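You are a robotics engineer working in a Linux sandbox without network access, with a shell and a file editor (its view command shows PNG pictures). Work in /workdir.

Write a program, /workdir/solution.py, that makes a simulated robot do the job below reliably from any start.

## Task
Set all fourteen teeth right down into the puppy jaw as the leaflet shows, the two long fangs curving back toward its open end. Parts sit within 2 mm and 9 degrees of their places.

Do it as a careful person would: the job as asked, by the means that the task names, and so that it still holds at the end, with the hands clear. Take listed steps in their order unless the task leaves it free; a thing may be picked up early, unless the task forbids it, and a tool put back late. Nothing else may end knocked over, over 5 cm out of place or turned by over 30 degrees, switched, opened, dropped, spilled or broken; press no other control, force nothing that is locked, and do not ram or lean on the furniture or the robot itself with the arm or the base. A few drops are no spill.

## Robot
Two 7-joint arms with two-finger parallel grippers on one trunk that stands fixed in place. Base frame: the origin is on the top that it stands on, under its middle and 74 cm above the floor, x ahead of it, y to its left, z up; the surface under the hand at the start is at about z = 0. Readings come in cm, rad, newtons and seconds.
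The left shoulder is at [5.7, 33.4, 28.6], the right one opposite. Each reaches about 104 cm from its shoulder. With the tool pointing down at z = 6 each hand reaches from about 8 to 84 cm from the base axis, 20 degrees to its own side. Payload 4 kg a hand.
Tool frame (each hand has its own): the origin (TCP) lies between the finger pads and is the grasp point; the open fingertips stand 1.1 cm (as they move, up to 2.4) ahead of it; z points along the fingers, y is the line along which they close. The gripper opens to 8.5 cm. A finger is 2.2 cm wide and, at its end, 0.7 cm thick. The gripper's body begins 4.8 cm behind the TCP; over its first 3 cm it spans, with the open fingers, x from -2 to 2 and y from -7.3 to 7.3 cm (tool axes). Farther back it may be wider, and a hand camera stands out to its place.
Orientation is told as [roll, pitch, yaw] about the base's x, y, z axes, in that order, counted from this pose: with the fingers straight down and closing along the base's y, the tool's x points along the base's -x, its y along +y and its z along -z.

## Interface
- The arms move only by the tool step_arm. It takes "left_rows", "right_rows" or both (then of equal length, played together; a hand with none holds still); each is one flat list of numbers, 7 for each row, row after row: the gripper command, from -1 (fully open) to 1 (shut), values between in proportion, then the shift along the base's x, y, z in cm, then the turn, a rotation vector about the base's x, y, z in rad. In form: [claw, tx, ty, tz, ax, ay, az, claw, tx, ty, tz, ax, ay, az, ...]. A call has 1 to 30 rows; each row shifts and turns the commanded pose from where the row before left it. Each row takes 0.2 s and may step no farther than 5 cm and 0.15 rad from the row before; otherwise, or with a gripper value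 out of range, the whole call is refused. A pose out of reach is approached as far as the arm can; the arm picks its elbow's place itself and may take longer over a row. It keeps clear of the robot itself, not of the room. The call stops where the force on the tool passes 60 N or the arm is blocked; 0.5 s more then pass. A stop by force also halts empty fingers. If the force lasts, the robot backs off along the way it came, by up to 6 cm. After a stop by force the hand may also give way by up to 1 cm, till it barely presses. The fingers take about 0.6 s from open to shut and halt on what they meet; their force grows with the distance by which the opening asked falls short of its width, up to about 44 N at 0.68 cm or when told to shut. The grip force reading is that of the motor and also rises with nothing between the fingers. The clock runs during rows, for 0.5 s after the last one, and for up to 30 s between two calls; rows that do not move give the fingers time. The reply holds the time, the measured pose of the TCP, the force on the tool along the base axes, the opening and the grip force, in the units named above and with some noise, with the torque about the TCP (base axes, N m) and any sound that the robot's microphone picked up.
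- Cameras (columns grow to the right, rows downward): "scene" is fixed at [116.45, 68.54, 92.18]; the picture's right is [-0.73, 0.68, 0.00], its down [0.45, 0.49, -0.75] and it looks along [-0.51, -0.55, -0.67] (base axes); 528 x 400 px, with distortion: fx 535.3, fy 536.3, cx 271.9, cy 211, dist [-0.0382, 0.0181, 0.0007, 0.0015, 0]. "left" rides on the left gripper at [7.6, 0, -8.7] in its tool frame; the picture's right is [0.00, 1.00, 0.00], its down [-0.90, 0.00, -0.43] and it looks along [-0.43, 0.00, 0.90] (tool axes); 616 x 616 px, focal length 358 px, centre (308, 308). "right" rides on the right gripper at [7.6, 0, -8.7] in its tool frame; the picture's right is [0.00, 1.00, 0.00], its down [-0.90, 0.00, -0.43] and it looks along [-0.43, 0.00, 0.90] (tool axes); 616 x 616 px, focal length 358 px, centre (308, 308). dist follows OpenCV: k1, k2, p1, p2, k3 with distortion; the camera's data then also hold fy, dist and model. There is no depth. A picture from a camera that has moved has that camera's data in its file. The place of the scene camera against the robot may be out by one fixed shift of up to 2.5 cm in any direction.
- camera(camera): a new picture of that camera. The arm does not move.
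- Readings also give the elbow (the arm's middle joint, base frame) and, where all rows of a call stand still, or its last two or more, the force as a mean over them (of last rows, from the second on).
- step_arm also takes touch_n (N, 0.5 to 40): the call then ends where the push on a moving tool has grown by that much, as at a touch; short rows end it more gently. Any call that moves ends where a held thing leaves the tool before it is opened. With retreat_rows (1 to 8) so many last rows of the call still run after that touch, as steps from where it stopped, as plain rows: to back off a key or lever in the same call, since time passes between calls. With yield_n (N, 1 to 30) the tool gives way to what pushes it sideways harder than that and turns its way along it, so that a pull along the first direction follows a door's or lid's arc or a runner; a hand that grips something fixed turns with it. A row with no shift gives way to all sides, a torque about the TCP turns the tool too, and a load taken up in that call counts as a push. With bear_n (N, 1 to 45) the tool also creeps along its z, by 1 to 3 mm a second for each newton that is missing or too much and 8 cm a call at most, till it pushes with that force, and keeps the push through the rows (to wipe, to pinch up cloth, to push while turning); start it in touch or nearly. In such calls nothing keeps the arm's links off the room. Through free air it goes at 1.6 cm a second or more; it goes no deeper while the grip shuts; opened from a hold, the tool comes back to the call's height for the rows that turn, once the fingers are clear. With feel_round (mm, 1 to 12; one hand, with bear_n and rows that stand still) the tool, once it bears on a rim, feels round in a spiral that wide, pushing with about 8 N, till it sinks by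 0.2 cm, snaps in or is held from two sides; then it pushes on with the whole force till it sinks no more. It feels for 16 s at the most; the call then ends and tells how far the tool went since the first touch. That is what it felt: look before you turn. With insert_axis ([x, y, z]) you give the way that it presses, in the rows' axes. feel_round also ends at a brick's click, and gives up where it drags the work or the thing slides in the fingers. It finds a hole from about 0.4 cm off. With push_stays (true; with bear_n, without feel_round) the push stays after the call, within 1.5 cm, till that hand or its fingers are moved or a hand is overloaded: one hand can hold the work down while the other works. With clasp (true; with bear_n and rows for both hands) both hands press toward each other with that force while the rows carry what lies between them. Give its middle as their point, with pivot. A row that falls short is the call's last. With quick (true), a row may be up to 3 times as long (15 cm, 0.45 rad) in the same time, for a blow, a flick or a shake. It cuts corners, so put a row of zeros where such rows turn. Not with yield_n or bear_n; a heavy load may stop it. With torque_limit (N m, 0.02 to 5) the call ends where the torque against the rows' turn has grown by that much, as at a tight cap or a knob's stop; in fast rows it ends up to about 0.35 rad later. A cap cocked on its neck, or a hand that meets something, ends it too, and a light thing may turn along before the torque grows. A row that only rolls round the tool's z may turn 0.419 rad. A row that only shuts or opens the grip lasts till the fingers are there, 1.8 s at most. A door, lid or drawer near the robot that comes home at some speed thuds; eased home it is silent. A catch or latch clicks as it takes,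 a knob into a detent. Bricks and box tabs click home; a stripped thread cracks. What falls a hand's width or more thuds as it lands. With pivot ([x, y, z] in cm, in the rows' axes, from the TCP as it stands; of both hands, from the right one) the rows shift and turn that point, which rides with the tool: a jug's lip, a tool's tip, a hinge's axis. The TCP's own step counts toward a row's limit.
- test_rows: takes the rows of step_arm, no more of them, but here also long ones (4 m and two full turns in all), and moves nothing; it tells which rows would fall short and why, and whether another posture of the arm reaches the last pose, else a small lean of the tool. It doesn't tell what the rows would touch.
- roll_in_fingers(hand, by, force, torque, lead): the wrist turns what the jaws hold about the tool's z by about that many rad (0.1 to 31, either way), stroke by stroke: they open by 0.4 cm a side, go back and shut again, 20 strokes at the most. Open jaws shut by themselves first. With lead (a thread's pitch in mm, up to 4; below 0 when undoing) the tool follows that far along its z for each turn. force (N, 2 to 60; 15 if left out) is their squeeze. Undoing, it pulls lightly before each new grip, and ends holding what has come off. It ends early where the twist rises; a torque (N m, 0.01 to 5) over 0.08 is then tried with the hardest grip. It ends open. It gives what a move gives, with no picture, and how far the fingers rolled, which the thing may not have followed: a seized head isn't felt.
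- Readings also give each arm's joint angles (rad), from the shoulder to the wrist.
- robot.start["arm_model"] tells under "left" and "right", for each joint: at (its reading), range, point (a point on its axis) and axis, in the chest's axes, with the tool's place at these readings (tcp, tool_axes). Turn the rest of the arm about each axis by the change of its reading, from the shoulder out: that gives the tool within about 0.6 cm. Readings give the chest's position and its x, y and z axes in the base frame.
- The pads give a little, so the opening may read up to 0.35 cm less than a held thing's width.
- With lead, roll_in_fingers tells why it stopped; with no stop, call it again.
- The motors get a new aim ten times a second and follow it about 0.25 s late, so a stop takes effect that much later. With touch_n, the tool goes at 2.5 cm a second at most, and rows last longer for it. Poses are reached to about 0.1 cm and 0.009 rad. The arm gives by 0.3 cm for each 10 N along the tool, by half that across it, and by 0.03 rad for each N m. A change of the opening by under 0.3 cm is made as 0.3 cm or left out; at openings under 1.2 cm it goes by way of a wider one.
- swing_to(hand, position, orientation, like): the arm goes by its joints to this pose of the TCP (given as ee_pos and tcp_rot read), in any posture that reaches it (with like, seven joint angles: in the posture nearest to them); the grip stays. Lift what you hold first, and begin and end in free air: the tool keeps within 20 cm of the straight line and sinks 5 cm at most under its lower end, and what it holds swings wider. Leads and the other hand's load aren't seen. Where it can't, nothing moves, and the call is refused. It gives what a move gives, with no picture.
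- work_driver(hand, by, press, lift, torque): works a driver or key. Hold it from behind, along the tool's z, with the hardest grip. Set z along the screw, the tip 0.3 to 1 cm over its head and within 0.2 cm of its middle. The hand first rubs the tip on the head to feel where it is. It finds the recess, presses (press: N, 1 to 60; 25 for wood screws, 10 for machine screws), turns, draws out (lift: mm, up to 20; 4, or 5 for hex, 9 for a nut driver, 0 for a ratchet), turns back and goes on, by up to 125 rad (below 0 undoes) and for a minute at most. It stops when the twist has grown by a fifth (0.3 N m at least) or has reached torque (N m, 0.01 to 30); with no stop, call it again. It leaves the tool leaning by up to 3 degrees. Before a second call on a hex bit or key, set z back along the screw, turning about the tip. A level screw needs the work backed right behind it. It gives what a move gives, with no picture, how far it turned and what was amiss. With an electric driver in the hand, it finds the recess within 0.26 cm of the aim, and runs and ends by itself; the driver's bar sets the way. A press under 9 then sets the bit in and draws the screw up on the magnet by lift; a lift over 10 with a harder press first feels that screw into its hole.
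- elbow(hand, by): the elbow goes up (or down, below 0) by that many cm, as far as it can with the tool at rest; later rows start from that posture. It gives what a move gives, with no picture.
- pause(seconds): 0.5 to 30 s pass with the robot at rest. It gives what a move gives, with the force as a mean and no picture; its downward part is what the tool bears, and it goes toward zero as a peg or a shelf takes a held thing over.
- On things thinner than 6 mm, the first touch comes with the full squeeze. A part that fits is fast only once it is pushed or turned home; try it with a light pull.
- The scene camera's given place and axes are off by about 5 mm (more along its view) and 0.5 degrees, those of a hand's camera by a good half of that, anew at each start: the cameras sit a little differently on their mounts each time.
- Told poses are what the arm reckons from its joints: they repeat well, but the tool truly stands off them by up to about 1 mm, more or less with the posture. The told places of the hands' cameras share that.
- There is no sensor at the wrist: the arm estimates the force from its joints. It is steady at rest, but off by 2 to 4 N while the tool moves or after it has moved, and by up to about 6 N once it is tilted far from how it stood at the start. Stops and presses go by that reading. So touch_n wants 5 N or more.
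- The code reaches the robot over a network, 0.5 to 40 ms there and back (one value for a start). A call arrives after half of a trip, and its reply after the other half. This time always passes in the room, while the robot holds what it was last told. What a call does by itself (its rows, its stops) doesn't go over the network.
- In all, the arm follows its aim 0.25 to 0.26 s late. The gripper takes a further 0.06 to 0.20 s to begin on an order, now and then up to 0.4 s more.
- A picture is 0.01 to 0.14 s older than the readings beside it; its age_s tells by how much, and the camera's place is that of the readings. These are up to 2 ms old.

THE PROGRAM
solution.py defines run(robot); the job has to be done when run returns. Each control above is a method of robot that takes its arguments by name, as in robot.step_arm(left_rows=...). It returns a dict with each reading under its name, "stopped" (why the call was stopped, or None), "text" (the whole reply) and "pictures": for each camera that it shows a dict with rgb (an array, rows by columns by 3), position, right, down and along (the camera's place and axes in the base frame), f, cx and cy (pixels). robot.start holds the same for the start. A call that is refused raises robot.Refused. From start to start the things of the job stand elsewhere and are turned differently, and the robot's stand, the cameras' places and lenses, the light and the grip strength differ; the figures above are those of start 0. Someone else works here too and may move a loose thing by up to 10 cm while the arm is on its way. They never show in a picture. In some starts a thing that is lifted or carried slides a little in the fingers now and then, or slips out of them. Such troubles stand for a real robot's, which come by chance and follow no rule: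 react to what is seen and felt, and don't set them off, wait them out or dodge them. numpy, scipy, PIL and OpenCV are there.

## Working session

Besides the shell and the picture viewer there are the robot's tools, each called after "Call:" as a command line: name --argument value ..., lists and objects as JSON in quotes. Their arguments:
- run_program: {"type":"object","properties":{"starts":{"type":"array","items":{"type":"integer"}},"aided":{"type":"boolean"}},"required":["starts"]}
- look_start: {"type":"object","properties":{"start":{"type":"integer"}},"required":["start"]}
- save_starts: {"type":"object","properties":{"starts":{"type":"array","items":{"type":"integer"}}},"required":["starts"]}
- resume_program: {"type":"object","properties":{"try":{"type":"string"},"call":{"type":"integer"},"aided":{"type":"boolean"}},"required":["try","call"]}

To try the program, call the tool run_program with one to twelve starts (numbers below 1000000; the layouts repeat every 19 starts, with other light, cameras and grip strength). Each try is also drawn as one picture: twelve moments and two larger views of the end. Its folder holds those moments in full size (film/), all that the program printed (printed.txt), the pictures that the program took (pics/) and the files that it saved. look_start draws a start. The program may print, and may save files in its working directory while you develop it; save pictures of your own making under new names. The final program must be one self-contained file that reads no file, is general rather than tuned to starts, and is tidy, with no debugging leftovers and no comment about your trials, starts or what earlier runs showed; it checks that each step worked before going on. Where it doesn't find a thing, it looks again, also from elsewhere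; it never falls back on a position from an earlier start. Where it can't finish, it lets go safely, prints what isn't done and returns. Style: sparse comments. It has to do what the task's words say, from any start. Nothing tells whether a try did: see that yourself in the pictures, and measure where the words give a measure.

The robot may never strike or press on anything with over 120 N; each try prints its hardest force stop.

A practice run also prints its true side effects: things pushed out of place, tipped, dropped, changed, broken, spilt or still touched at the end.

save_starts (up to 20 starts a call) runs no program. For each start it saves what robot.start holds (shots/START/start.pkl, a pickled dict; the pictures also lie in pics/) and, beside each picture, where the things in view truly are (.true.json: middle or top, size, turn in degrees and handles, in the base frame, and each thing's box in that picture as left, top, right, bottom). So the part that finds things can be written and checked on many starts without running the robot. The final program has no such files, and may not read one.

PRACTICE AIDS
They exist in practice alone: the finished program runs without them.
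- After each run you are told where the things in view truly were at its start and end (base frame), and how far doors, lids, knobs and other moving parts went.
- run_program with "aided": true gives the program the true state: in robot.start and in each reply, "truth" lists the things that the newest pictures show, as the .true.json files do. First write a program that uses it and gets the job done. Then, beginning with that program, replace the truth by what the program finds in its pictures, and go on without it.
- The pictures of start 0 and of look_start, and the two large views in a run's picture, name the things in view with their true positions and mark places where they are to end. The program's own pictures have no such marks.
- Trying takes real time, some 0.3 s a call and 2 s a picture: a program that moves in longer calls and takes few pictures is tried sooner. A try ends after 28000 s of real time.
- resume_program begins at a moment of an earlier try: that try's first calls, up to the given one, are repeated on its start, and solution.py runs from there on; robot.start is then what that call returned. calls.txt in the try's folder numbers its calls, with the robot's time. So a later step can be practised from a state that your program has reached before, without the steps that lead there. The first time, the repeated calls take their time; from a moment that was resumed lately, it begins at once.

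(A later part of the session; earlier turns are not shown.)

```bash
cd /workdir && sed -n 165,290p src/b_vision.py; cat src/c_arm.py
```

```text
        miss = misses(x)
        slope = np.stack([(misses(x + d) - miss) / 1e-3 for d in np.eye(6) * 1e-3], axis=1)
        weighted = slope.T / (spread ** 2 * (1 + (miss / tolerance) ** 2))
        x = x - np.linalg.solve(weighted @ slope + np.eye(6), weighted @ miss + x)
    return pose_at(x)


def outline(view, tooth, covered=None, spacing=1.5):
    """The tooth's visible outline: its points, pixels, outward normals, and which are of the root."""
    kind = tooth.kind
    from_above = apply(inverse(tooth.pose), view.eye)[2] > kind.depth
    hulls = []
    for index in range(int(tooth.sunk), len(kind.parts)):
        pixels = view.project(apply(tooth.pose, kind.parts[index]))
        order = cv2.convexHull(pixels.astype(np.float32), returnPoints=False)[:, 0]
        corners = pixels[order]
        sides = np.roll(corners, -1, axis=0) - corners
        lengths = np.maximum(np.linalg.norm(sides, axis=1), 1e-6)
        normals = sides[:, ::-1] * (1, -1) / lengths[:, None]
        hulls.append((index, kind.parts[index][order], corners, normals, lengths))
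    rows = []
    for index, points, corners, normals, lengths in hulls:
        along = np.r_[0, np.cumsum(lengths)]
        at = np.arange(0.5, min(along[-1], 900), spacing)
        side = np.searchsorted(along, at) - 1
        part = ((at - along[side]) / lengths[side])[:, None]
        points = points[side] * (1 - part) + np.roll(points, -1, axis=0)[side] * part
        pixels = view.project(apply(tooth.pose, points))
        keep = np.ones(len(at), bool)
        for other, _, other_corners, other_normals, _ in hulls:
            in_front = other == 0 if from_above else index == 0
            if other != index and not in_front:
                outside = (pixels @ other_normals.T - (other_corners * other_normals).sum(1)).max(1)
                keep &= outside > (-0.1 if index and other else 0.8)
        rows.append(np.c_[points, pixels, normals[side], np.full(len(at), index == 0)][keep])
    rows = np.vstack(rows)
    keep = view.shows(apply(tooth.pose, rows[:, :3]), margin=8)
    if covered is not None and len(rows):
        keep &= sample(covered, rows[None, :, 3:5], cv2.INTER_NEAREST)[0] == 0
    rows = rows[keep]
    return rows[:, :3], rows[:, 3:5], rows[:, 5:7], rows[:, 7] > 0


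def edge_strength(view, pixels, normals):
    across, down = (sample(g, pixels) for g in view.gradients)
    return np.linalg.norm(across * normals[:, None, :1] + down * normals[:, None, 1:], axis=-1)


def colour_inside(view, kind, pixels, normals, of_root):
    inside = pixels - 2.2 * normals[:, None]
    return np.where(of_root[:, None], sample(view.root_colour(kind), inside), sample(view.ivory, inside))


def edge_merit(view, kind, pixels, normals, of_root):
    edge = edge_strength(view, pixels, normals)
    return edge / (edge + 0.3) * (0.3 + 0.7 * colour_inside(view, kind, pixels, normals, of_root))


def outline_marks(view, tooth, reach, covered=None):
    """Marks on the edges within reach pixels of the outline, and the outline's length."""
    points, pixels, normals, of_root = outline(view, tooth, covered)
    if not len(points):
        return Marks(view, points, pixels, normals, 1.0), 0
    steps = np.arange(-reach - 1.5, reach + 1.51, 0.25)
    line = pixels[:, None] + steps[:, None] * normals[:, None]
    profile = sample(view.rgb, line, cv2.INTER_CUBIC)
    edge = np.linalg.norm(profile[:, 6:] - profile[:, :-6], axis=-1)
    steps, line = steps[3:-3], line[:, 3:-3]
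    peaks = (edge[:, 1:-1] >= edge[:, :-2]) & (edge[:, 1:-1] > edge[:, 2:]) & (edge[:, 1:-1] > 10)
    merit = (np.sqrt(edge) * np.exp(-0.5 * (steps / reach) ** 2)
             * (0.3 + colour_inside(view, tooth.kind, line, normals, of_root)))[:, 1:-1] * peaks
    row, best = np.arange(len(points)), merit.argmax(1) + 1
    offset = steps[best] + 0.25 * peak_offset(*(edge[row, best + i] for i in (-1, 0, 1)))
    found = peaks.any(1)
    return Marks(view, points[found], (pixels + offset[:, None] * normals)[found], normals[found], 1.0), len(row)


def agreement(view, tooth, covered=None):
    """The share of the outline that lies on an edge; None where too little of it shows."""
    marks, length = outline_marks(view, tooth, 2, covered)
    return (abs(marks.misses(tooth.pose)) < 0.9).sum() / length if length >= 15 else None


def slid_to_fit(view, tooth, radius):
    """The tooth, slid on its level by up to radius pixels to where its outline fits best."""
    _, pixels, normals, of_root = outline(view, tooth, spacing=3)
    if len(pixels) < 8:
        return tooth
    steps = np.linspace(-radius, radius, 2 * int(np.ceil(radius / 1.5)) + 1)
    shifts = np.array(list(product(steps, steps)))
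    merit = edge_merit(view, tooth.kind, pixels[:, None] + shifts, normals, of_root).mean(0)
    middle = tooth.middle
    there = view.on_level(view.project(middle) + shifts[merit.argmax()], middle[2])
    return Tooth(tooth.kind, shifted(tooth.pose, there - middle), tooth.sunk)


def fit_tooth(views, tooth, play, about=None, prior=None, reaches=(3, 2, 1.5)):
    prior = tooth.pose if prior is None else prior
    about = frame(tooth.middle) if about is None else about
    for reach in reaches:
        marks = [outline_marks(view, tooth, reach)[0] for view in views]
        tooth = Tooth(tooth.kind, solve_pose(prior, play, about, marks, tooth.pose), tooth.sunk)
    return tooth


def fit_held(view, tooth, along, down, tips, play):
    """Try the tooth at these shifts along the pads and downward, tipped by these angles, and fit the best."""
    closing = view.tool[:3, 1]
    about = level(*apply(view.tool, (0, 0, 1.8)), np.arctan2(closing[1], closing[0]) - np.pi / 2)
    slides = np.array(list(product(along, (-0.07, 0, 0.07), np.negative(down))))
    shifts = slides @ about[:3, :3].T
    guesses = []
    for degrees in tips:
        tipped = about @ frame(turn=Y * np.radians(degrees)) @ inverse(about) @ tooth.pose
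        points, _, normals, of_root = outline(view, Tooth(tooth.kind, tipped, False), spacing=3)
        if len(points) >= 8:
            pixels = view.project(apply(tipped, points)[:, None] + shifts)
            merit = np.average(edge_merit(view, tooth.kind, pixels, normals, of_root), axis=0, weights=1 + of_root)
            merit -= 0.03 * np.linalg.norm(slides, axis=1) + 0.002 * abs(degrees)
            guesses.append((merit.max(), shifted(tipped, shifts[merit.argmax()])))
    fits = [fit_tooth([view], Tooth(tooth.kind, pose, False), (play[0], 0.1, play[1], 0.02, play[2], 0.012),
                      about, tooth.pose, reaches=(2, 1.5))
            for _, pose in sorted(guesses, key=lambda guess: -guess[0])[:3]]
    return max(fits, key=lambda fit: agreement(view, fit) or 0, default=tooth)


# ---------------------------------------------------------------- the arms

HAND = hand_points(2.0)
CAMERA_AT = np.array([7.6, 0, -8.7])
CAMERA_ALONG = np.array([-0.432, 0, 0.902])


class Trouble(Exception):
    """A step did not work."""


def split(pose):
    """A tool pose as x, y, z, its lean about x and y, and its yaw."""
    axis = np.cross(-Z, pose[:3, 2])
    lean = axis * np.arctan2(norm(axis), -pose[2, 2]) / max(norm(axis), 1e-9)
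    return np.r_[pose[:3, 3], lean[:2], heading(frame(turn=-lean) @ pose @ DOWN)]


def join(state):
    return frame(state[:3], (state[3], state[4], 0)) @ frame(turn=(0, 0, state[5])) @ DOWN


def at_height(pose, z):
    return shifted(pose, Z * (z - pose[2, 3]))


class Arm:
    HIGH = LEAFLET_TOP + 7

    def __init__(self, robot, readings, name):
        self.robot, self.readings, self.name = robot, readings, name
        self.camera = Camera()
        self.camera.view(robot.start["pictures"][name])
        self.calibrated = False
        self.parked = False
        self.asked = OPEN
        self.load = None   # the held tooth, in the tool's frame
        model = robot.start["arm_model"][name]
        points = np.array(model["point"]) + robot.start["chest position"]
        self.shoulder = np.r_[points[0, :2], points[1, 2]]
        self.hand_length = norm(np.subtract(model["tcp"], model["point"][5]))
        self.upper, self.fore = norm(points[3] - points[1]), norm(points[5] - points[3])
        self.roll_sign = np.sign(model["axis"][6][2])
        self.free_yaw = split(self.pose)[5] - self.roll - self.bearing(self.pose)
        self.first_posture = self.reading("joint angles")

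    def reading(self, what):
        return np.array(self.readings[f"{self.name}_{what}"], float)

    @property
    def pose(self):
        turn = Rotation.from_euler("xyz", self.reading("tcp_rot")).as_rotvec()
        return frame(self.reading("ee_pos"), turn) @ DOWN

    @property
    def opening(self):
        return float(self.reading("gripper_width"))

    @property
    def roll(self):
        return self.roll_sign * self.reading("joint angles")[6]

    @property
    def twisted(self):
        """Whether the shoulder or the forearm has wound itself up toward its end."""
        return abs(self.reading("joint angles")[:5:2]).max() > 2.2

    def wrist(self, pose):
        return apply(pose, (0, 0, -self.hand_length)) - self.shoulder

    def bearing(self, pose):
        wrist = self.wrist(pose)
        return np.arctan2(wrist[1], wrist[0])

    def wind(self, pose):
        """About how far the last joint stands from its middle at this pose."""
        return wrap(split(pose)[5] - self.free_yaw - self.bearing(pose))

    def reaches(self, pose):
        wrist = self.wrist(pose)
        return norm(wrist) < self.upper + self.fore - 1.2 and norm(wrist[:2]) > 26 and abs(self.wind(pose)) < 2.75

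    def strain(self, pose):
        return 0.3 * self.wind(pose) ** 2 + max(norm(self.wrist(pose)) - 62, 0) / 5

    def state(self, pose, roll=0.0):
        state = split(pose)
        middle = self.free_yaw + self.bearing(pose) + roll
        state[5] = middle + wrap(state[5] - middle)
        return state

    def rows(self, goals, pace=4.5, rows_a_leg=None):
        claw = 1 - 2 * self.asked / OPEN
        rows, state = [], self.state(self.pose, self.roll)
        for goal in goals:
            change = self.state(goal) - state
            count = max(norm(change[:3]) / pace, (norm(change[3:5]) + abs(change[5])) / 0.14, 0.01)
            count = rows_a_leg or int(np.ceil(count))
            shares = np.ones(count) if rows_a_leg or pace < 1 else np.r_[0.4, np.ones(count), 0.3]
            for share in shares / shares.sum():
                before, state = state, state + change * share
                rows.append([claw, *(state - before)[:3], *turn_between(join(before), join(state))])
        return rows

    def play(self, rows, **options):
        for first in range(0, len(rows), 30):
            flat = [float(value) for row in rows[first:first + 30] for value in row]
            self.readings.update(self.robot.step_arm(**{f"{self.name}_rows": flat}, **options))
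            if self.readings["stopped"]:
                return self.readings["stopped"]
        return None

    def can_follow(self, goals):
        rows = self.rows(goals, rows_a_leg=min(3, 30 // len(goals)))
        try:
            reply = self.robot.test_rows(**{f"{self.name}_rows": [float(v) for row in rows for v in row]})
        except self.robot.Refused as e:
            DBG("test refused", e)
            return False
        DBG(None if "short" not in reply["text"] else reply["text"])
        return "short" not in reply["text"]

    def move(self, *goals, pace=4.5, **options):
        stopped = self.play(self.rows(goals, pace), **options)
        if stopped or norm(self.pose[:3, 3] - goals[-1][:3, 3]) > 0.8:
            raise Trouble(f"the {self.name} arm did not get there: {stopped or 'out of reach'}")

    def nudge(self, shift, turn=(0, 0, 0), count=1, **options):
        return self.play([[1 - 2 * self.asked / OPEN, *np.r_[shift, turn] / count]] * count, **options)

    def settle(self, goal):
        """Average out the joints' scatter."""
        for share in (1 / 2, 1 / 3):
            self.nudge((goal - self.pose)[:3, 3] * share, turn_between(self.pose, goal) * share)

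    def sink(self, depth, force, pace):
        """Straight down until the push has grown by force; tells whether it did."""
        return bool(self.nudge(-Z * depth, count=max(1, int(np.ceil(depth / pace))), touch_n=force))

    def bear(self, force):
        self.nudge(np.zeros(3), count=6, bear_n=force, insert_axis=[0, 0, -1])

    def grip(self, opening):
        self.asked = opening
        self.play([[1 - 2 * opening / OPEN, 0, 0, 0, 0, 0, 0]] * 2)

    def lift_elbow(self):
        """The elbow drifts sideways, which brings it down toward the leaflet."""
        wrist = self.wrist(self.pose)
        span = norm(wrist)
        bend = np.arccos(min((self.upper ** 2 + span ** 2 - self.fore ** 2) / (2 * self.upper * span), 1))
        sag = self.shoulder[2] + self.upper * np.sin(np.arcsin(wrist[2] / span) + bend) - self.reading("elbow")[2]
        if sag > 4:
            self.readings.update(self.robot.elbow(hand=self.name, by=float(sag - 1)))
            DBG("  elbow", sag, self.reading("elbow"), self.reading("joint angles"), self.readings["text"][:150].replace("\n", " "))

    def gate(self, pose):
        """A pose above the leaflet's height, as nearly over this one as the arm gets."""
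        state = split(pose)
        state[2:5] = self.HIGH, 0, 0
        out = state[:2] - self.shoulder[:2]
        state[:2] = self.shoulder[:2] + out * np.clip(norm(out), 40, 56) / norm(out)
        return join(state)

    def hang(self, poses):
        """How far the hand and its load reach below the TCP in these poses."""
        points = np.vstack([HAND] + ([self.load.points] if self.load else []))
        return max(-(points @ pose[2, :3]).min() for pose in poses)

    def between(self, start, goal):
        return [join(state) for state in np.linspace(self.state(start), self.state(goal), 12)]

    def route(self, goal, floor):
        """Up, across with everything above floor, and down; from the parking place by way of the gate."""
        here = self.gate(goal) if self.parked else self.pose
        over = floor + self.hang(self.between(here, goal))
        return [at_height(here, max(over, here[2, 3])), at_height(goal, max(over, goal[2, 3])), goal]

    def follow(self, route):
        legs, last = [], self.pose
        for pose in route:
            if norm(pose - last) > 0.1:
                legs.append(pose)
                last = pose
        self.parked = False
        self.move(*legs or route[-1:])
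        self.lift_elbow()

    def park(self):
        if self.parked:
            return
        here = self.pose
        state = self.state(here, self.roll)
        state[:5] = *(self.shoulder[:2] + (27, 26 * np.sign(self.shoulder[1]))), self.HIGH, 0, 0
        state[5] -= self.wind(join(state)) - np.clip(self.roll, -1.8, 1.8)
        self.play(self.rows([at_height(here, max(here[2, 3], 11 + self.hang([here]))), self.gate(here), join(state)]))
        if self.pose[2, 3] > 20 and (self.twisted or norm(self.pose[:3, 3] - state[:3]) > 1):
            self.readings.update(self.robot.swing_to(
                hand=self.name, position=state[:3].tolist(), orientation=[0, 0, float(wrap(state[5]))],
                like=[*self.first_posture[:6].tolist(), float(self.reading("joint angles")[6])]))
            DBG("swung", self.name, self.reading("joint angles"))
        if norm(self.pose[:3, 3] - state[:3]) > 1:
            raise Trouble(f"the {self.name} arm did not get out of the way")
        self.parked = True

    def look(self):
        picture = self.robot.camera(camera=self.name)["pictures"][self.name]
        return self.camera.view(picture, self.pose, self.opening)

    def yaw_at(self, target, wind):
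        out = target - self.shoulder
        return self.free_yaw + np.arctan2(out[1], out[0]) + wind

    def viewpoints(self, target, distance, yaw):
        """Poses whose camera looks at the target, upright first and then leaning ever farther out."""
        out = np.append(target[:2] - self.shoulder[:2], 0)
        for lean in np.radians((0, 10, -10, 20, -20, 30)):
            pose = frame(turn=np.cross(out, Z) / norm(out) * lean) @ level(0, 0, 0, yaw) @ DOWN
            along = apply(pose, CAMERA_ALONG)
            pose[:3, 3] = target - apply(pose, CAMERA_AT) - distance * along
            pose[:3, 3] += along * max(13.0 - pose[2, 3], 0) / along[2]
            if self.reaches(pose):
                yield pose
```

```bash
cd /workdir && cat src/d_bench.py src/e_plan.py
```

```text
# ---------------------------------------------------------------- what stands where


class Bench:
    """Finds the jaw, the trays and the teeth, and keeps track of them."""

    def __init__(self, robot):
        self.robot = robot
        readings = dict(robot.start)
        self.arms = [Arm(robot, readings, name) for name in ("left", "right")]
        self.scene = Camera()
        self.jaw = None
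        self.trays = []
        self.loose = []
        self.filled = {}   # socket: the half turn of its tooth
        self.stocktakings = 0

    @property
    def seated(self):
        return [Tooth(socket.kind, self.jaw @ socket.seat @ flip) for socket, flip in self.filled.items()]

    @property
    def empty(self):
        return [socket for socket in SOCKETS if socket not in self.filled]

    @property
    def missing(self):
        """The kinds of which fewer are known than needed."""
        return [kind for kind in KINDS if sum(socket.kind is kind for socket in self.empty)
                > sum(tooth.kind is kind for tooth in self.loose)]

    @property
    def floor(self):
        """The height above which the hands are free to move."""
        return max([7.55] + [tooth.points[:, 2].max() for tooth in self.loose + self.seated]) + 1.25

    def ground(self, points):
        height = jaw_height(apply(inverse(self.jaw), points))
        for tray in self.trays:
            height = np.maximum(height, TRAY_TOP * (beyond(tray, TRAY, points) < 0))
        return height

    def outside(self, points):
        """How far the points are from the jaw and the trays, out where other things stand."""
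        return np.maximum(np.min([beyond(pose, TRAY, points) for pose in [self.jaw] + self.trays], axis=0), 0)

    def overhang(self, tool):
        """How far the hand reaches to where the leaflet may stand: close by, and leaning away."""
        points = apply(tool, BULGES)
        heights = points[:, 2]
        return (self.outside(points) - 3.5 - 0.36 * heights)[heights < LEAFLET_TOP].max(initial=0)

    def route(self, arm, goal, floor):
        for height in np.linspace(floor, LEAFLET_TOP - 4, 6):
            route = arm.route(goal, height)
            if not any(map(self.overhang, arm.between(*route[:2]))):
                break
        return route

    def travel(self, arm, goal, floor):
        route = self.route(arm, goal, floor)
        if self.overhang(goal):
            arm.follow(route[:2])
            arm.move(goal, pace=1.0, touch_n=6)
        else:
            arm.follow(route)

    def use(self, arm):
        for other in self.arms:
            if other is not arm or arm.twisted:
                other.park()

    def arms_for(self, point):
        arms = [arm for arm in self.arms if arm.calibrated]
        return sorted(arms, key=lambda arm: abs(norm(point[:2] - arm.shoulder[:2]) - 45) + 8 * arm.parked)

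    def look_at(self, arm, target, distance, yaws):
        self.use(arm)
        for farther, yaw in product((0, 6, 13, 22), yaws):
            for pose in arm.viewpoints(target, distance + farther, yaw):
                if not self.overhang(pose) and arm.can_follow(self.route(arm, pose, 11)):
                    self.travel(arm, pose, 11)
                    return arm.look()
        return None

    def look_round(self, arm, target, distance, winds):
        """Pictures of a place from several sides."""
        arm.asked = arm.asked and OPEN
        views = []
        for wind in sorted(winds, reverse=bool(arm.roll > 0)):
            yaws = arm.yaw_at(target, wind * np.array([1, 0.7]))
            views.append(self.look_at(arm, target, distance + 5 * (len(views) % 2), yaws))
        return [view for view in views if view]

    def overviews(self):
        """The scene camera's picture, and then ever more from the hands, high over the table."""
        self.use(None)
        views = [self.scene.view(self.robot.camera(camera="scene")["pictures"]["scene"])]
        yield views
        for arm in self.arms:
            for sideways in (15, -28):
                goal = level(*(arm.shoulder[:2] + (42, sideways * np.sign(arm.shoulder[1]))), arm.HIGH, 0)
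                arm.move(goal @ level(0, 0, 0, arm.yaw_at(goal[:3, 3], 0)) @ DOWN)
                views.append(arm.look())
            arm.parked = False
            arm.park()
            yield views[1:]

    # ---- the jaw

    def calibrate(self, arm):
        """Fit the hand camera's mount to the rims, seen from four sides."""
        marks = []
        for view in self.look_round(arm, np.append(self.jaw[:2, 3], GUM_TOP), 22, (-1.9, -0.65, 0.65, 1.9)):
            jaw = outline_jaw(view, self.jaw[:2, 3], 13)
            if jaw is not None:
                self.jaw = jaw
                marks.append(rim_marks(view, jaw, rims_shown(view, jaw, self.empty, covered_by(view, self.seated)), 0.4))
        marks = [m for m in marks if len(m.points) >= 8]
        fit = fit_mount(marks, self.jaw) if len(marks) >= 3 else None
        DBG("calibrate", arm.name, [len(m.points) // 2 for m in marks], fit and (fit[0][:3, 3], turn_between(np.eye(4), fit[0]) * 100, fit[1][:3, 3], np.degrees(heading(fit[1]))))
        if fit is None:
            raise Trouble("the jaw's rims could not be measured")
        arm.camera.mount, self.jaw = fit
        arm.calibrated = True

    def measure_jaw(self, view, held=()):
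        """Correct the jaw's pose by its rims and teeth; tells whether they are where they should be."""
        seated = self.seated
        shown = rims_shown(view, self.jaw, self.empty, covered_by(view, [*seated, *held]))
        rims = rim_marks(view, self.jaw, shown, 0.35)
        edges = []
        for tooth in seated:
            edge, length = outline_marks(view, tooth, 3, covered_by(view, [t for t in (*seated, *held) if t is not tooth]))
            edge.points, edge.spread = apply(inverse(self.jaw) @ tooth.pose, edge.points), 2.0
            edges += [(edge, length)] * (length >= 25)
        marks = [rims] + [edge for edge, _ in edges]
        about = frame(apply(self.jaw, np.vstack([m.points for m in marks] + [np.zeros(3)]).mean(0)))
        jaw = solve_pose(level(*self.jaw[:2, 3], GUM_TOP, heading(self.jaw)),
                         (0.3, 0.3, 0.05, 0.002, 0.002, 0.01), about, marks)
        fitting = ((abs(rims.misses(jaw)).reshape(-1, 2).max(1) < 1).sum()
                   + sum((abs(edge.misses(jaw)) < 0.9).sum() > 0.5 * length for edge, length in edges))
        DBG("  jaw", fitting, "of", len(shown), "+", len(edges), jaw[:3, 3], np.degrees(heading(jaw)))
        if fitting < max(2, 0.4 * (len(shown) + len(edges))):
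            return False
        self.jaw = jaw
        return True

    def find_jaw(self, arm):
        """Find the jaw anew, near where it last was."""
        for wind in (0, 1.5, -1.5):
            target = np.append(self.jaw[:2, 3], GUM_TOP)
            view = self.look_at(arm, target, 28, arm.yaw_at(target, np.array([wind, wind + 0.6, wind - 0.6])))
            jaw = view and outline_jaw(view, target, 14)
            if jaw is not None:
                self.jaw = jaw
                if self.measure_jaw(view):
                    return
        raise Trouble("the jaw is not where it was")

    def occupants(self, view, socket):
        """For each way round: how well a tooth in the socket fits the picture, and how much too high it is."""
        covered = covered_by(view, [tooth for s, tooth in zip(self.filled, self.seated) if s is not socket])
        found = []
        for flip in HALF_TURNS[:1] if socket.kind.two_way else HALF_TURNS:
            tooth = Tooth(socket.kind, self.jaw @ socket.seat @ flip)
            fit = fit_tooth([view], tooth, (0.02, 0.02, 0.5, 0.01, 0.01, 0.01))
            share = agreement(view, fit, covered)
            found.append((np.nan, np.nan) if share is None else (share, fit.pose[2, 3] - tooth.pose[2, 3]))
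        return np.array(found)

    def check_sockets(self, sockets):
        """See from all sides which of these sockets hold a tooth; one that does not sit right counts as loose."""
        arm = self.arms_for(self.jaw[:3, 3])[0]
        middle = np.mean([socket.mouth for socket in sockets], axis=0) + Z
        seen = {socket: [] for socket in sockets}
        for view in self.look_round(arm, apply(self.jaw, middle), 22, (-1.9, -0.65, 0.65, 1.9)):
            if not self.measure_jaw(view):
                continue
            for socket in sockets:
                fits = self.occupants(view, socket)
                if not np.isnan(fits).any():
                    seen[socket].append((fits, ivory_over(view, self.jaw, socket)))
        if min(map(len, seen.values())) < 2:
            raise Trouble("the sockets could not be seen")
        doubtful = []
        for socket, sights in seen.items():
            fits, ivory = (np.median(values, axis=0) for values in zip(*sights))
            way = fits[:, 0].argmax()
            share, high = fits[way]
            DBG("  socket", socket.kind.name, socket.x, len(sights), way, share, high, ivory)
            if ivory < 0.2 and share < 0.75:
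                self.filled.pop(socket, None)
            elif share > 0.65 and way == 0 and high < 0.25:
                self.filled.setdefault(socket, HALF_TURNS[0])
            elif share > 0.65:
                self.filled.pop(socket, None)
                self.add_loose(Tooth(socket.kind, shifted(self.jaw @ socket.seat @ HALF_TURNS[way], Z * max(high, 0))))
            elif socket in self.filled:
                doubtful.append(socket)
        for socket in doubtful:
            flip = self.filled.pop(socket)
            if not self.examine(socket.kind, apply(self.jaw, socket.mouth)):
                self.filled[socket] = flip

    # ---- the teeth

    def add_loose(self, tooth):
        new = all(norm(tooth.middle - other.middle) > 0.8 for other in self.loose + self.seated)
        self.loose += [tooth] * new
        return new

    def survey(self, tray, turn):
        """Find the teeth that stand in a tray's holes; gives the tray's pose, or None."""
        views = []
        for arm in self.arms_for(tray[:3, 3]):
            arm.asked = OPEN
            for yaw in heading(tray) + turn + np.array([0, -np.pi / 2]):
                yaws = sorted((yaw, yaw + np.pi), key=lambda yaw: abs(arm.wind(level(*tray[:3, 3], yaw) @ DOWN)))
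                views += filter(None, [self.look_at(arm, tray[:3, 3], 29, yaws)])
            if len(views) >= 2:
                break
        tray = spot_tray(views, [self.jaw], tray[:2, 3], 12) if views else None
        if tray is not None:
            self.loose = [t for t in self.loose if not t.sunk or beyond(tray, TRAY, t.middle) > 0]
            for tooth in teeth_on_tray(views, tray):
                self.add_loose(tooth)
        return tray

    def take_stock(self):
        """Find everything afresh."""
        self.stocktakings += 1
        for views in self.overviews():
            jaw, trays = spot_jaw(views), []
            while jaw is not None and len(trays) < 2 and (tray := spot_tray(views, [jaw] + trays)) is not None:
                trays.append(tray)
            if len(trays) == 2:
                break
        if jaw is None:
            raise Trouble("the jaw is not to be seen")
        self.jaw, self.trays = jaw, trays
        arms = [arm for arm in self.arms if norm(jaw[:2, 3] - arm.shoulder[:2]) < 68]
        if not arms:
            raise Trouble("the jaw is out of reach")
        if all(arm.calibrated for arm in arms) or self.filled:
            self.find_jaw(self.arms_for(jaw[:3, 3])[0])
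        for arm in arms:
            if not arm.calibrated and len(self.empty) >= 6:
                self.calibrate(arm)
        astray, self.loose = [tooth for tooth in self.loose if not tooth.sunk], []
        self.trays = [found for tray in trays if (found := self.survey(tray, np.pi / 4)) is not None]
        for tooth in astray:
            if tooth.kind in self.missing:
                self.examine(tooth.kind, tooth.root)
        if self.missing:
            self.check_sockets(SOCKETS)
        if self.missing:
            self.search([pose[:3, 3] for pose in [tooth.pose for tooth in astray] + [self.jaw] + self.trays])
        if self.missing:
            self.trays, turn = trays, 0.5 * self.stocktakings
            self.trays = [found for tray in trays if (found := self.survey(tray, turn)) is not None]
        if self.missing and self.stocktakings % 3 == 0:
            self.search([apply(pose, (x, y, 0)) for pose in self.trays for x, y in product((-16, 16), repeat=2)])

    def examine(self, kind, near):
        """Look closely for a loose tooth; tells whether a new one was found."""
        for arm in self.arms_for(near):
            views = self.look_round(arm, near, 19, (-1.7, 0, 1.7))
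            if len(views) >= 2:
                tooth = find_fallen(views, kind, near, self.ground)
                return tooth is not None and self.add_loose(tooth)
        return False

    def suspects(self, view):
        """Places with the colour of a missing tooth's root, the likeliest first."""
        covered = covered_by(view, [Tooth(t.kind, t.pose, False) for t in self.loose] + self.seated)
        for socket in SOCKETS:
            cv2.fillConvexPoly(covered, view.project(apply(self.jaw, socket.border)).round().astype(np.int32), 1)
        found = []
        for kind in self.missing:
            for pixel, area in root_blobs(view, kind, covered):
                ray = np.array([view.on_level(pixel, z) for z in np.arange(5.2, 0.4, -0.2)])
                point = ray[np.argmax(ray[:, 2] < self.ground(ray) + 0.7)]
                area *= (norm(point - view.eye) / view.focal[0]) ** 2
                if 0.15 < area < 9 and self.outside(point) < 30:
                    found.append((min(area, 1.5) - self.outside(point) / 15, kind, point))
        return [suspect[1:] for suspect in sorted(found, key=lambda suspect: -suspect[0])]

    def search(self, places):
        """Look round these places for teeth that have fallen."""
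        examined = []
        first = 2.2 * np.sin(self.stocktakings)
        for wind, place in product((first, first - 2.4 * np.sign(first)), places):
            for arm in self.arms_for(place)[:1]:
                for view in self.look_round(arm, np.append(place[:2], 2.0), 33, [wind]):
                    for kind, point in self.suspects(view)[:3]:
                        DBG("  suspect", kind.name, point)
                        if kind in self.missing and all(norm(point - other) > 2 for other in examined):
                            examined.append(point)
                            self.examine(kind, point)
            if not self.missing:
                return


# ---------------------------------------------------------------- planning

WIDE, NARROW = SPARES = 1.6, 0.7   # the opening beyond a tooth's width
SPOTS = [(i * x, j * y) for x, y in ((3, 3.75), (3, 8), (6.2, 3.75)) for i in (-1, 1) for j in (-1, 1)]


@dataclass(eq=False)
class Grasp:
    pose: np.ndarray   # the tool in the tooth's frame
    width: float
    spare: float
    cost: float


@dataclass(eq=False)
class Plan:
    arm: Arm
    tooth: Tooth
    grasp: Grasp
    goal: np.ndarray        # the tooth's pose, in the jaw's frame if it goes into a socket
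    socket: Socket = None

    @property
    def take(self):
        return self.tooth.pose @ self.grasp.pose


def hand_turn(axis, side, degrees):
    return level(0, 0, 0, side + (1 - axis) * np.pi / 2) @ DOWN @ frame(turn=Y * np.radians(degrees))


def upright_grasps(tooth):
    """By the crown's foot, with the fingers clear of the gum."""
    kind = tooth.kind
    width = kind.width(kind.close_along)
    offsets = (0, 0.45, -0.45) if kind is INCISOR else (0,)
    for side, degrees, offset in product((0, np.pi), (0, 7, -7, 14, -14, 20, -20, 26, -26, 32, -32, 38, -38), offsets):
        tool = hand_turn(kind.close_along, side, degrees)
        corners = apply(tool, [(offset - 0.95, 0, 0), (offset + 0.95, 0, 0)])
        tool = shifted(tool, Z * (kind.depth + 0.28 - corners[:, 2].min()))
        yield Grasp(tool @ frame((offset, 0, -tip_ahead(width))), width, WIDE, abs(degrees) / 3 + abs(offset))


def righting_grasps(tooth):
    """By the crown, at a slant that lets the tooth be stood up."""
    kind = tooth.kind
    for axis, side, degrees in product((0, 1), (0, np.pi), (0, 20, -20, 38, -38, 45, -45, 52, -52)):
        tool = shifted(hand_turn(axis, side, degrees), Z * (kind.depth + 0.6))
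        tilt = np.degrees(np.arccos(-(tooth.pose @ tool)[2, 2] * 0.999))
        if tilt < 56 and abs(tooth.pose[2, axis]) < 0.5:
            width = kind.width(axis)
            for ahead, aside, spare in product((0.7, 0.5, 0.35, 0.2), (0, 0.35, -0.35, 0.7, -0.7, 0.85, -0.85), SPARES):
                yield Grasp(tool @ frame((aside, 0, ahead - tip_ahead(width))), width, spare,
                            (tilt ** 2 + degrees ** 2) / 400 + 2 / min(ahead, 1.1 - abs(aside)) + 2 / spare)


def rough_grasps(tooth):
    """From above, across the tooth or end to end, however it lies."""
    kind = tooth.kind
    for axis, side in product(range(3), (1, -1)):
        x, y, slope = side * tooth.pose[:3, axis]
        if abs(slope) > 0.72:
            continue
        turn = level(0, 0, 0, np.arctan2(-x, y)) @ frame(turn=X * np.clip(np.arcsin(slope), -0.3, 0.3)) @ DOWN
        closing = turn[:3, 1]
        sides = tooth.points @ closing
        width = np.ptp(sides)
        middle = apply(tooth.pose, (0, 0, kind.depth + 0.5))
        middle += closing * (sides.min() + width / 2 - middle @ closing)
        for degrees, aside, ahead, spare in product((0, 15, -15, 30, -30), (0, 0.5, -0.5, 0.9, -0.9),
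                                                    (0.6, 0.4, 0.2), SPARES):
            tool = shifted(turn, middle) @ frame((0, 0, 0), Y * np.radians(degrees))
            yield Grasp(inverse(tooth.pose) @ tool @ frame((aside, 0, ahead - tip_ahead(width))), width, spare,
                        3 * (axis == 2) + 4 * abs(slope) + abs(degrees) / 10 + 2 * abs(aside) + 1 / ahead + 2 / spare)


def flattened(pose, most=np.pi):
    """Turned by at most so much toward lying on one of its sides, with the root a little lower."""
    roll = np.round(np.arctan2(pose[2, 1], -pose[2, 0]) / (np.pi / 2)) * np.pi / 2
    flat = level(0, 0, 0, np.arctan2(pose[1, 2], pose[0, 2])) @ frame(turn=Y * np.radians(82)) @ level(0, 0, 0, roll)
    turn = turn_between(pose, flat)
    return frame(turn=turn * min(1, most / max(norm(turn), 1e-9))) @ pose


def on_tray(kind, turn, place):
    """The pose of a tooth that is turned so and rests with its middle over the place."""
    pose = shifted(turn, place - apply(turn, Z * kind.top / 2))
    return shifted(pose, Z * (TRAY_TOP - apply(pose, kind.points)[:, 2].min()))


class Planner:
    """Chooses a tooth's way: into a socket, or first to a tray, to stand there or to lie better."""

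    def __init__(self, bench):
        self.bench = bench
        self.tried = []   # the tool's poses at earlier grasps

    def is_clear(self, tool, width, spare, teeth, least):
        wider = min(spare, OPEN - width) / 2
        hand = apply(tool, hand_points(width, wider))
        if (hand[:, 2] - self.bench.ground(hand)).min() < 0.05:
            return False
        points = np.vstack([t.points for t in teeth if gap(t.pose, tool) < 25] + [np.zeros((0, 3))])
        boxes = hand_boxes(width, wider)
        return all(clearance(shifted(tool, Z * up), boxes, points) > least for up in (0, 0.8, 2, 4))

    def risk(self, arm, tool):
        """Infinite if the pose is out of reach, or if the wrist would be low over the unknown."""
        if not arm.reaches(tool) or not arm.reaches(shifted(tool, 8 * Z)) or tool[2, 2] > -0.5:
            return np.inf
        wrist = arm.wrist(tool) + arm.shoulder
        if wrist[2] < 30 and self.bench.outside(wrist) > 8:
            return np.inf
        return 1.5 * self.bench.overhang(tool) + 6 * sum(norm(tool[:3] - pose[:3]) < 1.0 for pose in self.tried)

    def open_sockets(self, kind):
        """Incisors go in side by side, so that each has a free side for the fingers."""
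        sockets = [socket for socket in self.bench.empty if socket.kind is kind]
        done = [socket for socket in self.bench.filled if socket.kind is kind]
        if kind is INCISOR and done:
            return [s for s in sockets if any(abs(s.x - d.x) < 2 for d in done)]
        return sockets

    def in_base(self, plan):
        return self.bench.jaw @ plan.goal if plan.socket else plan.goal

    def sockets(self, tooth):
        others = np.vstack([t.points for t in self.bench.loose if t is not tooth] + [np.full(3, 99.0)])
        return [(socket.seat @ flip, socket) for socket in self.open_sockets(tooth.kind) for flip in tooth.kind.flips
                if cdist(apply(self.bench.jaw, socket.border), others).min() > 0.3]

    def places(self, tooth, turn):
        """Poses between a tray's holes, for the tooth turned so and then about the vertical."""
        others = np.vstack([t.points for t in self.bench.loose if t is not tooth] + [np.full(3, 99.0)])
        for tray, (x, y), yaw in product(self.bench.trays, SPOTS, np.arange(12) * np.pi / 6):
            pose = on_tray(tooth.kind, level(0, 0, 0, heading(tray) + yaw) @ turn, apply(tray, (x, y, 0)))
            points = apply(pose, tooth.kind.points)
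            if beyond(tray, TRAY, points).max() < -2 and cdist(points[::5, :2], others[::5, :2]).min() > 1.2:
                yield pose, None

    def takes(self, tooth, stage, others):
        """The grasps that an arm has room for, the best first."""
        if stage == 0 and not tooth.upright:
            return
        grasps = (upright_grasps, righting_grasps, rough_grasps)[stage](tooth)
        arms = [arm for arm in self.bench.arms if arm.calibrated]
        takes = [(grasp.cost + arm.strain(tooth.pose @ grasp.pose) + arm.parked, arm, grasp)
                 for grasp, arm in product(grasps, arms)]
        for cost, arm, grasp in sorted(takes, key=lambda take: take[0]):
            tool = tooth.pose @ grasp.pose
            if (risk := self.risk(arm, tool)) < np.inf and self.is_clear(tool, grasp.width, grasp.spare, others, 0.2):
                yield cost + risk, arm, grasp

    def plans(self, teeth, stage):
        """Plans for these teeth, the best first; stage counts the stops on the way to the socket."""
        bench, options = self.bench, []
        for tooth in teeth:
            others = [t for t in bench.loose + bench.seated if t is not tooth]
            takes = list(islice(self.takes(tooth, stage, others), 4 if stage else 80))
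            if not takes:
                continue
            turn = flattened(tooth.pose, 0.65) if stage == 2 and not tooth.upright else np.eye(4)
            goals = self.places(tooth, turn) if stage else self.sockets(tooth)
            for goal, (cost, arm, grasp) in product(goals, takes):
                plan = Plan(arm, tooth, grasp, *goal)
                put = self.in_base(plan) @ grasp.pose
                cost += (arm.strain(put) + self.risk(arm, put) + gap(plan.take, put) / 20
                         + 0.7 * abs(arm.wind(plan.take) - arm.wind(put)))
                options += [(cost, plan, others)] * int(cost < np.inf)
        for _, plan, others in sorted(options, key=lambda option: option[0]):
            put = shifted(self.in_base(plan) @ plan.grasp.pose, Z * 0.6 * (stage == 2))
            if self.is_clear(put, plan.grasp.width, NARROW if plan.socket else WIDE, others, 0.12):
                yield plan

    def leads_on(self, plan):
        """Whether the tooth can be taken up again where the plan leaves it."""
        kind, bench = plan.tooth.kind, self.bench
        others = [t for t in bench.loose + bench.seated if t is not plan.tooth]
        moved = Tooth(kind, plan.goal, False)
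        if not moved.upright:
            moved.pose = on_tray(kind, flattened(moved.pose), moved.middle)
            return any(self.takes(moved, 1, others))
        kept, bench.loose = bench.loose, [t for t in bench.loose if t is not plan.tooth]
        onward = any(self.plans([moved], 0))
        bench.loose = kept
        return onward

    def choose(self, teeth, stages):
        for stage in stages:
            dead_ends, tested = [], 0
            for plan in self.plans(teeth, stage):
                if len(dead_ends) > 120 or tested > 25:
                    break
                if any(plan.goal is goal for goal in dead_ends):
                    continue
                if stage and not self.leads_on(plan):
                    dead_ends.append(plan.goal)
                    continue
                put, over = self.in_base(plan) @ plan.grasp.pose, shifted(plan.take, 8 * Z)
                self.bench.use(plan.arm)
                if plan.arm.can_follow(self.bench.route(plan.arm, over, self.bench.floor)
                                       + [plan.take, over, shifted(put, 6 * Z), put]):
                    return plan
                tested += 1
        return None
```

```bash
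cd /workdir && cat src/f_job.py src/z_debug.py mk.sh
```

```text
# ---------------------------------------------------------------- the job

PROBES = ((0, 0), (0, 0), (0.14, 0), (-0.14, 0), (0, 0.14), (0, -0.14), (0.28, 0), (-0.28, 0))


class Job:
    def __init__(self, robot):
        self.bench = Bench(robot)
        self.planner = Planner(self.bench)
        self.troubles = Trouble, robot.Refused, np.linalg.LinAlgError, cv2.error
        self.unsure = True
        self.last_trouble = None

    def raised(self, tool, tooth):
        """The tool's pose, straight up to where the tooth in it is free."""
        return shifted(tool, Z * max(self.bench.floor - tooth.points[:, 2].min(), 2))

    def pick(self, plan):
        bench, arm, tooth, grasp = self.bench, plan.arm, plan.tooth, plan.grasp
        arm.asked = min(grasp.width + grasp.spare, OPEN)
        self.planner.tried.append(plan.take)
        bench.travel(arm, self.raised(plan.take, tooth), bench.floor)
        view = arm.look()
        tooth = fit_tooth([view], slid_to_fit(view, tooth, 8), STANDING_PLAY)
        share = agreement(view, tooth, covered_by(view, [t for t in bench.loose + bench.seated if t is not plan.tooth]))
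        DBG("  tooth", tooth.pose[:3, 3], tooth.pose[:3, 3] - plan.tooth.pose[:3, 3], np.degrees(heading(tooth.pose)), share)
        if share is None:
            tooth = plan.tooth
        elif share < (0.72 if tooth.sunk else 0.45):
            raise Trouble(f"the {tooth.kind.name} is not where it was")
        pose = level(*tooth.pose[:3, 3], heading(tooth.pose)) if tooth.sunk else tooth.pose
        drop = tooth.points[:, 2].max() - apply(pose @ grasp.pose, HAND)[:, 2].min() + 0.5
        above = shifted(pose @ grasp.pose, Z * drop)
        arm.move(above, pace=1.0, touch_n=10)
        arm.settle(above)
        if arm.sink(drop, 8, pace=0.5) and arm.pose[2, 3] > above[2, 3] - drop + 0.6:
            raise Trouble("the fingers met something")
        held = inverse(arm.pose) @ pose
        arm.grip(0)
        DBG("  grip", arm.opening, grasp.width, arm.reading("wrist_force"))
        if arm.opening < 0.6 or plan.socket and abs(arm.opening - grasp.width) > 0.2:
            arm.grip(min(grasp.width + grasp.spare, OPEN))
            raise Trouble(f"the {tooth.kind.name} is not in the fingers")
        bench.loose.remove(plan.tooth)
        arm.load = Tooth(tooth.kind, held, False)
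        arm.nudge(Z * 2.0, count=3)

    def check_hold(self, arm):
        if arm.opening < EMPTY:
            raise Trouble(f"the {arm.load.kind.name} slipped out")

    def see_load(self, arm, trust):
        """Look how the tooth sits in the fingers now."""
        self.check_hold(arm)
        view = arm.look()
        tooth = find_held(view, Tooth(arm.load.kind, view.tool @ arm.load.pose, False), trust)
        now = inverse(view.tool) @ tooth.pose
        DBG("  held", arm.opening, (now - arm.load.pose)[:3, 3], turn_between(arm.load.pose, now) * 57.3, agreement(view, tooth))
        TRUTH(tooth)
        arm.load.pose = now
        return view, tooth

    def let_go(self, arm, spare):
        arm.grip(min(arm.opening + spare, OPEN))
        arm.load = None
        arm.nudge(Z * 4.0, count=4)

    def hover(self, plan):
        """Over the socket, drawn back and outward so that root and rim show side by side."""
        goal = self.planner.in_base(plan)
        tool = self.raised(goal @ plan.grasp.pose, Tooth(plan.tooth.kind, goal))
        outward = np.sign(tool[:3, 1] @ (goal - self.bench.jaw)[:3, 3])
        return shifted(tool, (2.2 * outward * tool[:3, 1] - 1.2 * tool[:3, 0]) * (1, 1, 0))

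    def aim(self, plan, knocked):
        """Measure the held tooth and the socket in one picture; gives the tool's pose with the tooth seated."""
        bench, arm = self.bench, plan.arm
        for _ in range(3):
            bench.travel(arm, self.hover(plan), bench.floor - 0.3)
            RECORD(self, plan, knocked)
            view, tooth = self.see_load(arm, 0.15 if knocked else 0.3)
            if bench.measure_jaw(view, [tooth]):
                return self.planner.in_base(plan) @ inverse(arm.load.pose)
            bench.find_jaw(arm)
        raise Trouble("the jaw could not be measured")

    def insert(self, plan):
        bench, arm, depth = self.bench, plan.arm, plan.socket.kind.depth
        for attempt, probe in enumerate(PROBES):
            put = self.aim(plan, attempt > 0)
            if not self.planner.is_clear(put, plan.grasp.width, 0, bench.seated, -0.05):
                raise Trouble("the fingers have no room at the socket")
            mouth = shifted(put, Z * (depth + 0.4) + (put[:3, :2] @ probe) * (1, 1, 0) + MISS())
            arm.move(at_height(mouth, arm.pose[2, 3]))
            arm.move(mouth, pace=1.0, touch_n=8)
            arm.settle(mouth)
            if not arm.sink(1.2, 6, pace=0.12):
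                arm.sink(depth - 0.6, 6, pace=0.3)
            arm.bear(5)
            self.check_hold(arm)
            short = arm.pose[2, 3] - put[2, 3]
            DBG("  in", arm.pose[:3, 3] - put[:3, 3], arm.reading("wrist_force"), arm.opening)
            if -0.7 < short < depth - 0.8:
                self.let_go(arm, NARROW)
                return
            if depth - 0.1 < short < depth + 0.8:   # on the rim: that tells how low the root hangs
                arm.load.pose = shifted(arm.load.pose, arm.pose[2, :3] * (depth - short))
            arm.nudge(Z * (depth + 1 - min(short, depth)), count=3)
        raise Trouble(f"the {plan.socket.kind.name} does not go into its socket")

    def set_down(self, arm, goal, stand):
        """Put the held tooth on a flat place, gently."""
        bench, kind = self.bench, arm.load.kind
        bench.travel(arm, self.raised(goal @ inverse(arm.load.pose), Tooth(kind, goal)), bench.floor)
        if stand:
            self.see_load(arm, 0)
        above = shifted(goal @ inverse(arm.load.pose), 0.9 * Z)
        arm.move(above, pace=1.0, touch_n=8)
        arm.settle(above)
        arm.sink(1.3, 5, pace=0.1)
        self.check_hold(arm)
        DBG("  down", arm.pose[:3, 3] - above[:3, 3], arm.reading("wrist_force"))
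        self.let_go(arm, WIDE)
        bench.examine(kind, Tooth(kind, goal).root)

    def check_seat(self, arm, socket):
        bench = self.bench
        arm.move(at_height(arm.pose, max(13.5, bench.floor + 2.5)))
        view = arm.look()
        if bench.measure_jaw(view):
            share, high = bench.occupants(view, socket)[0]
            DBG("  seated", high, share, ivory_over(view, bench.jaw, socket))
            if share > 0.7 and high < 0.25:
                return
        bench.find_jaw(arm)
        bench.check_sockets([socket])
        if socket.kind in bench.missing:
            raise Trouble(f"the {socket.kind.name} is not in its socket")

    def step(self, kind, fallen_first):
        """Bring one tooth a stage further."""
        bench, plan = self.bench, None
        for sunk in (not fallen_first, fallen_first):
            teeth = [tooth for tooth in bench.loose if tooth.kind is kind and tooth.sunk == sunk]
            plan = plan or self.planner.choose(teeth, (0, 1) if sunk else (0, 1, 2))
        if plan is None:
            raise Trouble(f"no {kind.name} within reach")
        DBG(plan.tooth.kind.name, plan.arm.name, plan.socket and plan.socket.x, split(plan.take), split(self.planner.in_base(plan) @ plan.grasp.pose), plan.arm.readings["t"])
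        SHOVE(self, plan)
        self.pick(plan)
        DROP(self, plan)
        if plan.socket:
            self.insert(plan)
            bench.filled[plan.socket] = inverse(plan.socket.seat) @ plan.goal
            self.check_seat(plan.arm, plan.socket)
        else:
            self.set_down(plan.arm, plan.goal, stand=plan.goal[2, 2] > 0.9)

    def put_back(self, arm):
        """Set the held tooth on a free place of a tray."""
        bench, tooth = self.bench, Tooth(arm.load.kind, arm.pose @ arm.load.pose, False)
        places = self.planner.places(tooth, np.eye(4) if tooth.upright else tooth.pose)
        tools = [goal @ inverse(arm.load.pose) for goal, _ in places]
        for tool in sorted(tools, key=lambda tool: arm.strain(tool) + gap(tool, arm.pose) / 20):
            clear = self.planner.is_clear(tool, arm.opening, WIDE, bench.loose + bench.seated, 0.2)
            if clear and self.planner.risk(arm, tool) < np.inf and arm.can_follow(bench.route(arm, tool, bench.floor)):
                self.set_down(arm, tool @ arm.load.pose, tooth.upright)
                return
        raise Trouble(f"no place for the {tooth.kind.name}")

    def free_hands(self):
        for arm in self.bench.arms:
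            if not arm.parked:
                arm.nudge(Z * np.clip(15 - arm.pose[2, 3], 0, 12), count=5)
            if arm.load and arm.opening > EMPTY:
                try:
                    self.put_back(arm)
                except Trouble as trouble:
                    DBG("TROUBLE putting back", trouble)
            if arm.load and arm.opening > EMPTY:
                arm.sink(min(arm.pose[2, 3], 14), 5, pace=0.5)
                self.let_go(arm, WIDE)
            arm.load, arm.asked = None, OPEN

    def attempt(self, action, *arguments):
        """After anything has gone wrong, the hands are freed and everything is looked for again."""
        try:
            if self.unsure:
                self.free_hands()
                self.bench.take_stock()
            self.unsure = False
            action(*arguments)
        except self.troubles as trouble:
            DBG("TROUBLE", trouble)
            self.unsure = True
            self.last_trouble = trouble
        return not self.unsure

    def fill(self, kind):
        spent, most = 0, len(self.bench.filled)
        while spent < 12 and self.planner.open_sockets(kind):
            spent += 1 if self.attempt(self.step, kind, spent < 7) else 2
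            if len(self.bench.filled) > most:
                spent, most = 0, len(self.bench.filled)

    def work(self):
        for _ in range(2):
            for kind in KINDS:
                self.fill(kind)
            checked = any(self.attempt(self.bench.check_sockets, SOCKETS) for _ in range(2))
            if checked and not self.bench.empty:
                return
        print(f"Gave up: {self.last_trouble}.")

    def finish(self):
        try:
            self.free_hands()
            self.bench.use(None)
        except self.troubles as trouble:
            print(f"Could not clear the hands: {trouble}.")
        for socket in self.bench.empty:
            print(f"Not done: the {socket.kind.name} at ({socket.x}, {socket.y}) cm of the jaw.")


def run(robot):
    job = Job(robot)
    try:
        job.work()
    finally:
        job.finish()




np.set_printoptions(precision=2, suppress=True, linewidth=200, legacy="1.25")
LOG = []
TRACE = []
def DBG(*a):
    if a[0] is not None:
        LOG.append(" ".join(f"{x:.2f}" if isinstance(x, (float, np.floating)) else str(x) for x in a))
LAST = {}
INJECT = 0
def MISS():
    LAST["n"] = LAST.get("n", 0) + 1
    return INJECT * np.array([np.cos(LAST["n"] * 2.4), np.sin(LAST["n"] * 2.4), 0])
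RECORDS = []
VIEWS = []
def RECORD(job, plan, knocked):
    b = job.bench
    RECORDS.append(dict(view=len(VIEWS), knocked=knocked, held=plan.arm.load.pose.copy(), jaw=b.jaw.copy(), socket=SOCKETS.index(plan.socket), goal=plan.goal,
        filled=[(SOCKETS.index(s), f) for s, f in b.filled.items()], arm=plan.arm.name))
def TRUTH(tooth):
    ts = [t for t in LAST.get("truth") or [] if "tooth" in t["name"]]
    if ts:
        p = tooth.kind.points; c = apply(tooth.pose, (p.max(0) + p.min(0)) / 2)
        t = min(ts, key=lambda t: norm(np.array(t.get("centre", t.get("middle"))) - c))
        LOG.append(f"     truth-est {np.array(t.get('centre', t.get('middle'))) - c}")
DROPS = 0
SHOVES = 0
def SHOVE(job, plan):
    b = job.bench
    rng = LAST.setdefault("rng", np.random.default_rng(int(abs(job.bench.jaw[0, 3]) * 1e4)))
    if plan.socket and rng.random() < SHOVES and LAST.get("shoves", 0) < 2:
        LAST["shoves"] = LAST.get("shoves", 0) + 1
        what = b.jaw if rng.random() < 0.6 else min(b.trays, key=lambda t: gap(t, plan.tooth.pose))
        a, r = rng.uniform(0, 6.3), rng.uniform(1, 10)
        new = shifted(what @ level(0, 0, 0, rng.uniform(-0.35, 0.35)), (r * np.cos(a), r * np.sin(a), 0))
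        DBG("SHOVED", "jaw" if what is b.jaw else "tray", r, np.degrees(heading(new) - heading(what)))
        if what is not b.jaw:
            for t in b.loose:
                if beyond(what, TRAY, t.middle) < 0:
                    t.pose = new @ inverse(what) @ t.pose
        what[:] = new
def DROP(job, plan):
    LAST["picks"] = LAST.get("picks", 0) + bool(plan.socket)
    rng = LAST.setdefault("rng", np.random.default_rng(int(abs(job.bench.jaw[0, 3]) * 1e4)))
    if plan.socket and rng.random() < DROPS and LAST.get("drops", 0) < 3:
        LAST["drops"] = LAST.get("drops", 0) + 1
        arm = plan.arm
        a, b = at_height(arm.pose, 13), job.hover(plan)
        t = rng.uniform(0, 1.1)
        arm.move(a)
        mid = join(arm.state(a) + (arm.state(b) - arm.state(a)) * t)
        rows = arm.rows([mid])
        rows[-2:] = [[0.3] + r[1:] for r in rows[-2:]]
        arm.play(rows + [[0.3, 0, 0, 0, 0, 0, 0]] * 3); arm.grip(0)
        DBG("DROPPED", plan.tooth.kind.name, arm.pose[:3, 3])
        raise Trouble("dropped for a test")
_run = run
def run(robot):
    import pickle, traceback
    views, truths = VIEWS, []
    class Spy:
        def __getattr__(self, name):
            f = getattr(robot, name)
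            if name != "camera":
                return f
            def camera(**kw):
                r = f(**kw); LAST["truth"] = r.get("truth"); return r
            return camera
    cv = Camera.view
    import time
    T0 = time.process_time()
    def view(self, picture, tool=None, opening=OPEN):
        v = cv(self, picture, tool, opening)
        views.append(dict(picture=picture, gains=self.TABLE / np.median(self.tints[:9], axis=0), mount=self.mount, tool=tool, opening=opening))
        truths.append(LAST.get('truth'))
        LOG.append(f"[view {len(views) - 1}]")
        return v
    Camera.view = view
    play = Arm.play
    def logged(self, rows, **options):
        r = play(self, rows, **options)
        TRACE.append(f"{len(LOG)} t={self.readings['t']:.1f} {self.name} n={len(rows)} {options or ''} {split(self.pose)} F={self.reading('wrist_force')} w={self.opening:.2f} q={self.reading('joint angles')} {r or ''}")
        if r and not options or 'sound' in self.readings['text'].lower() or 'heard' in self.readings['text'].lower():
            LOG.append('!! ' + str(r) + ' | ' + ' '.join(l for l in self.readings['text'].splitlines() if 'sound' in l.lower() or 'heard' in l.lower()))
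        return r
    Arm.play = logged
    try:
        _run(Spy())
    except Exception:
        LOG.append(traceback.format_exc()); print(traceback.format_exc()[-600:])
    finally:
        Camera.view = cv
        LOG.append(f"cpu {time.process_time() - T0:.0f} s, {len(views)} views")
        Arm.play = play
        open('trace.txt', 'w').write('\n'.join(TRACE) + '\n')
        open("log.txt", "w").write("\n".join(LOG).replace("]\n  ", "]  ") + "\n")
        pickle.dump(views, open("views.pkl", "wb")); pickle.dump(truths, open("truths.pkl", "wb")); pickle.dump(RECORDS, open("records.pkl", "wb"))
#!/bin/bash
cd /workdir; cat src/[a-y]_*.py src/z_debug.py > solution.py; python3 -c "import solution"
```

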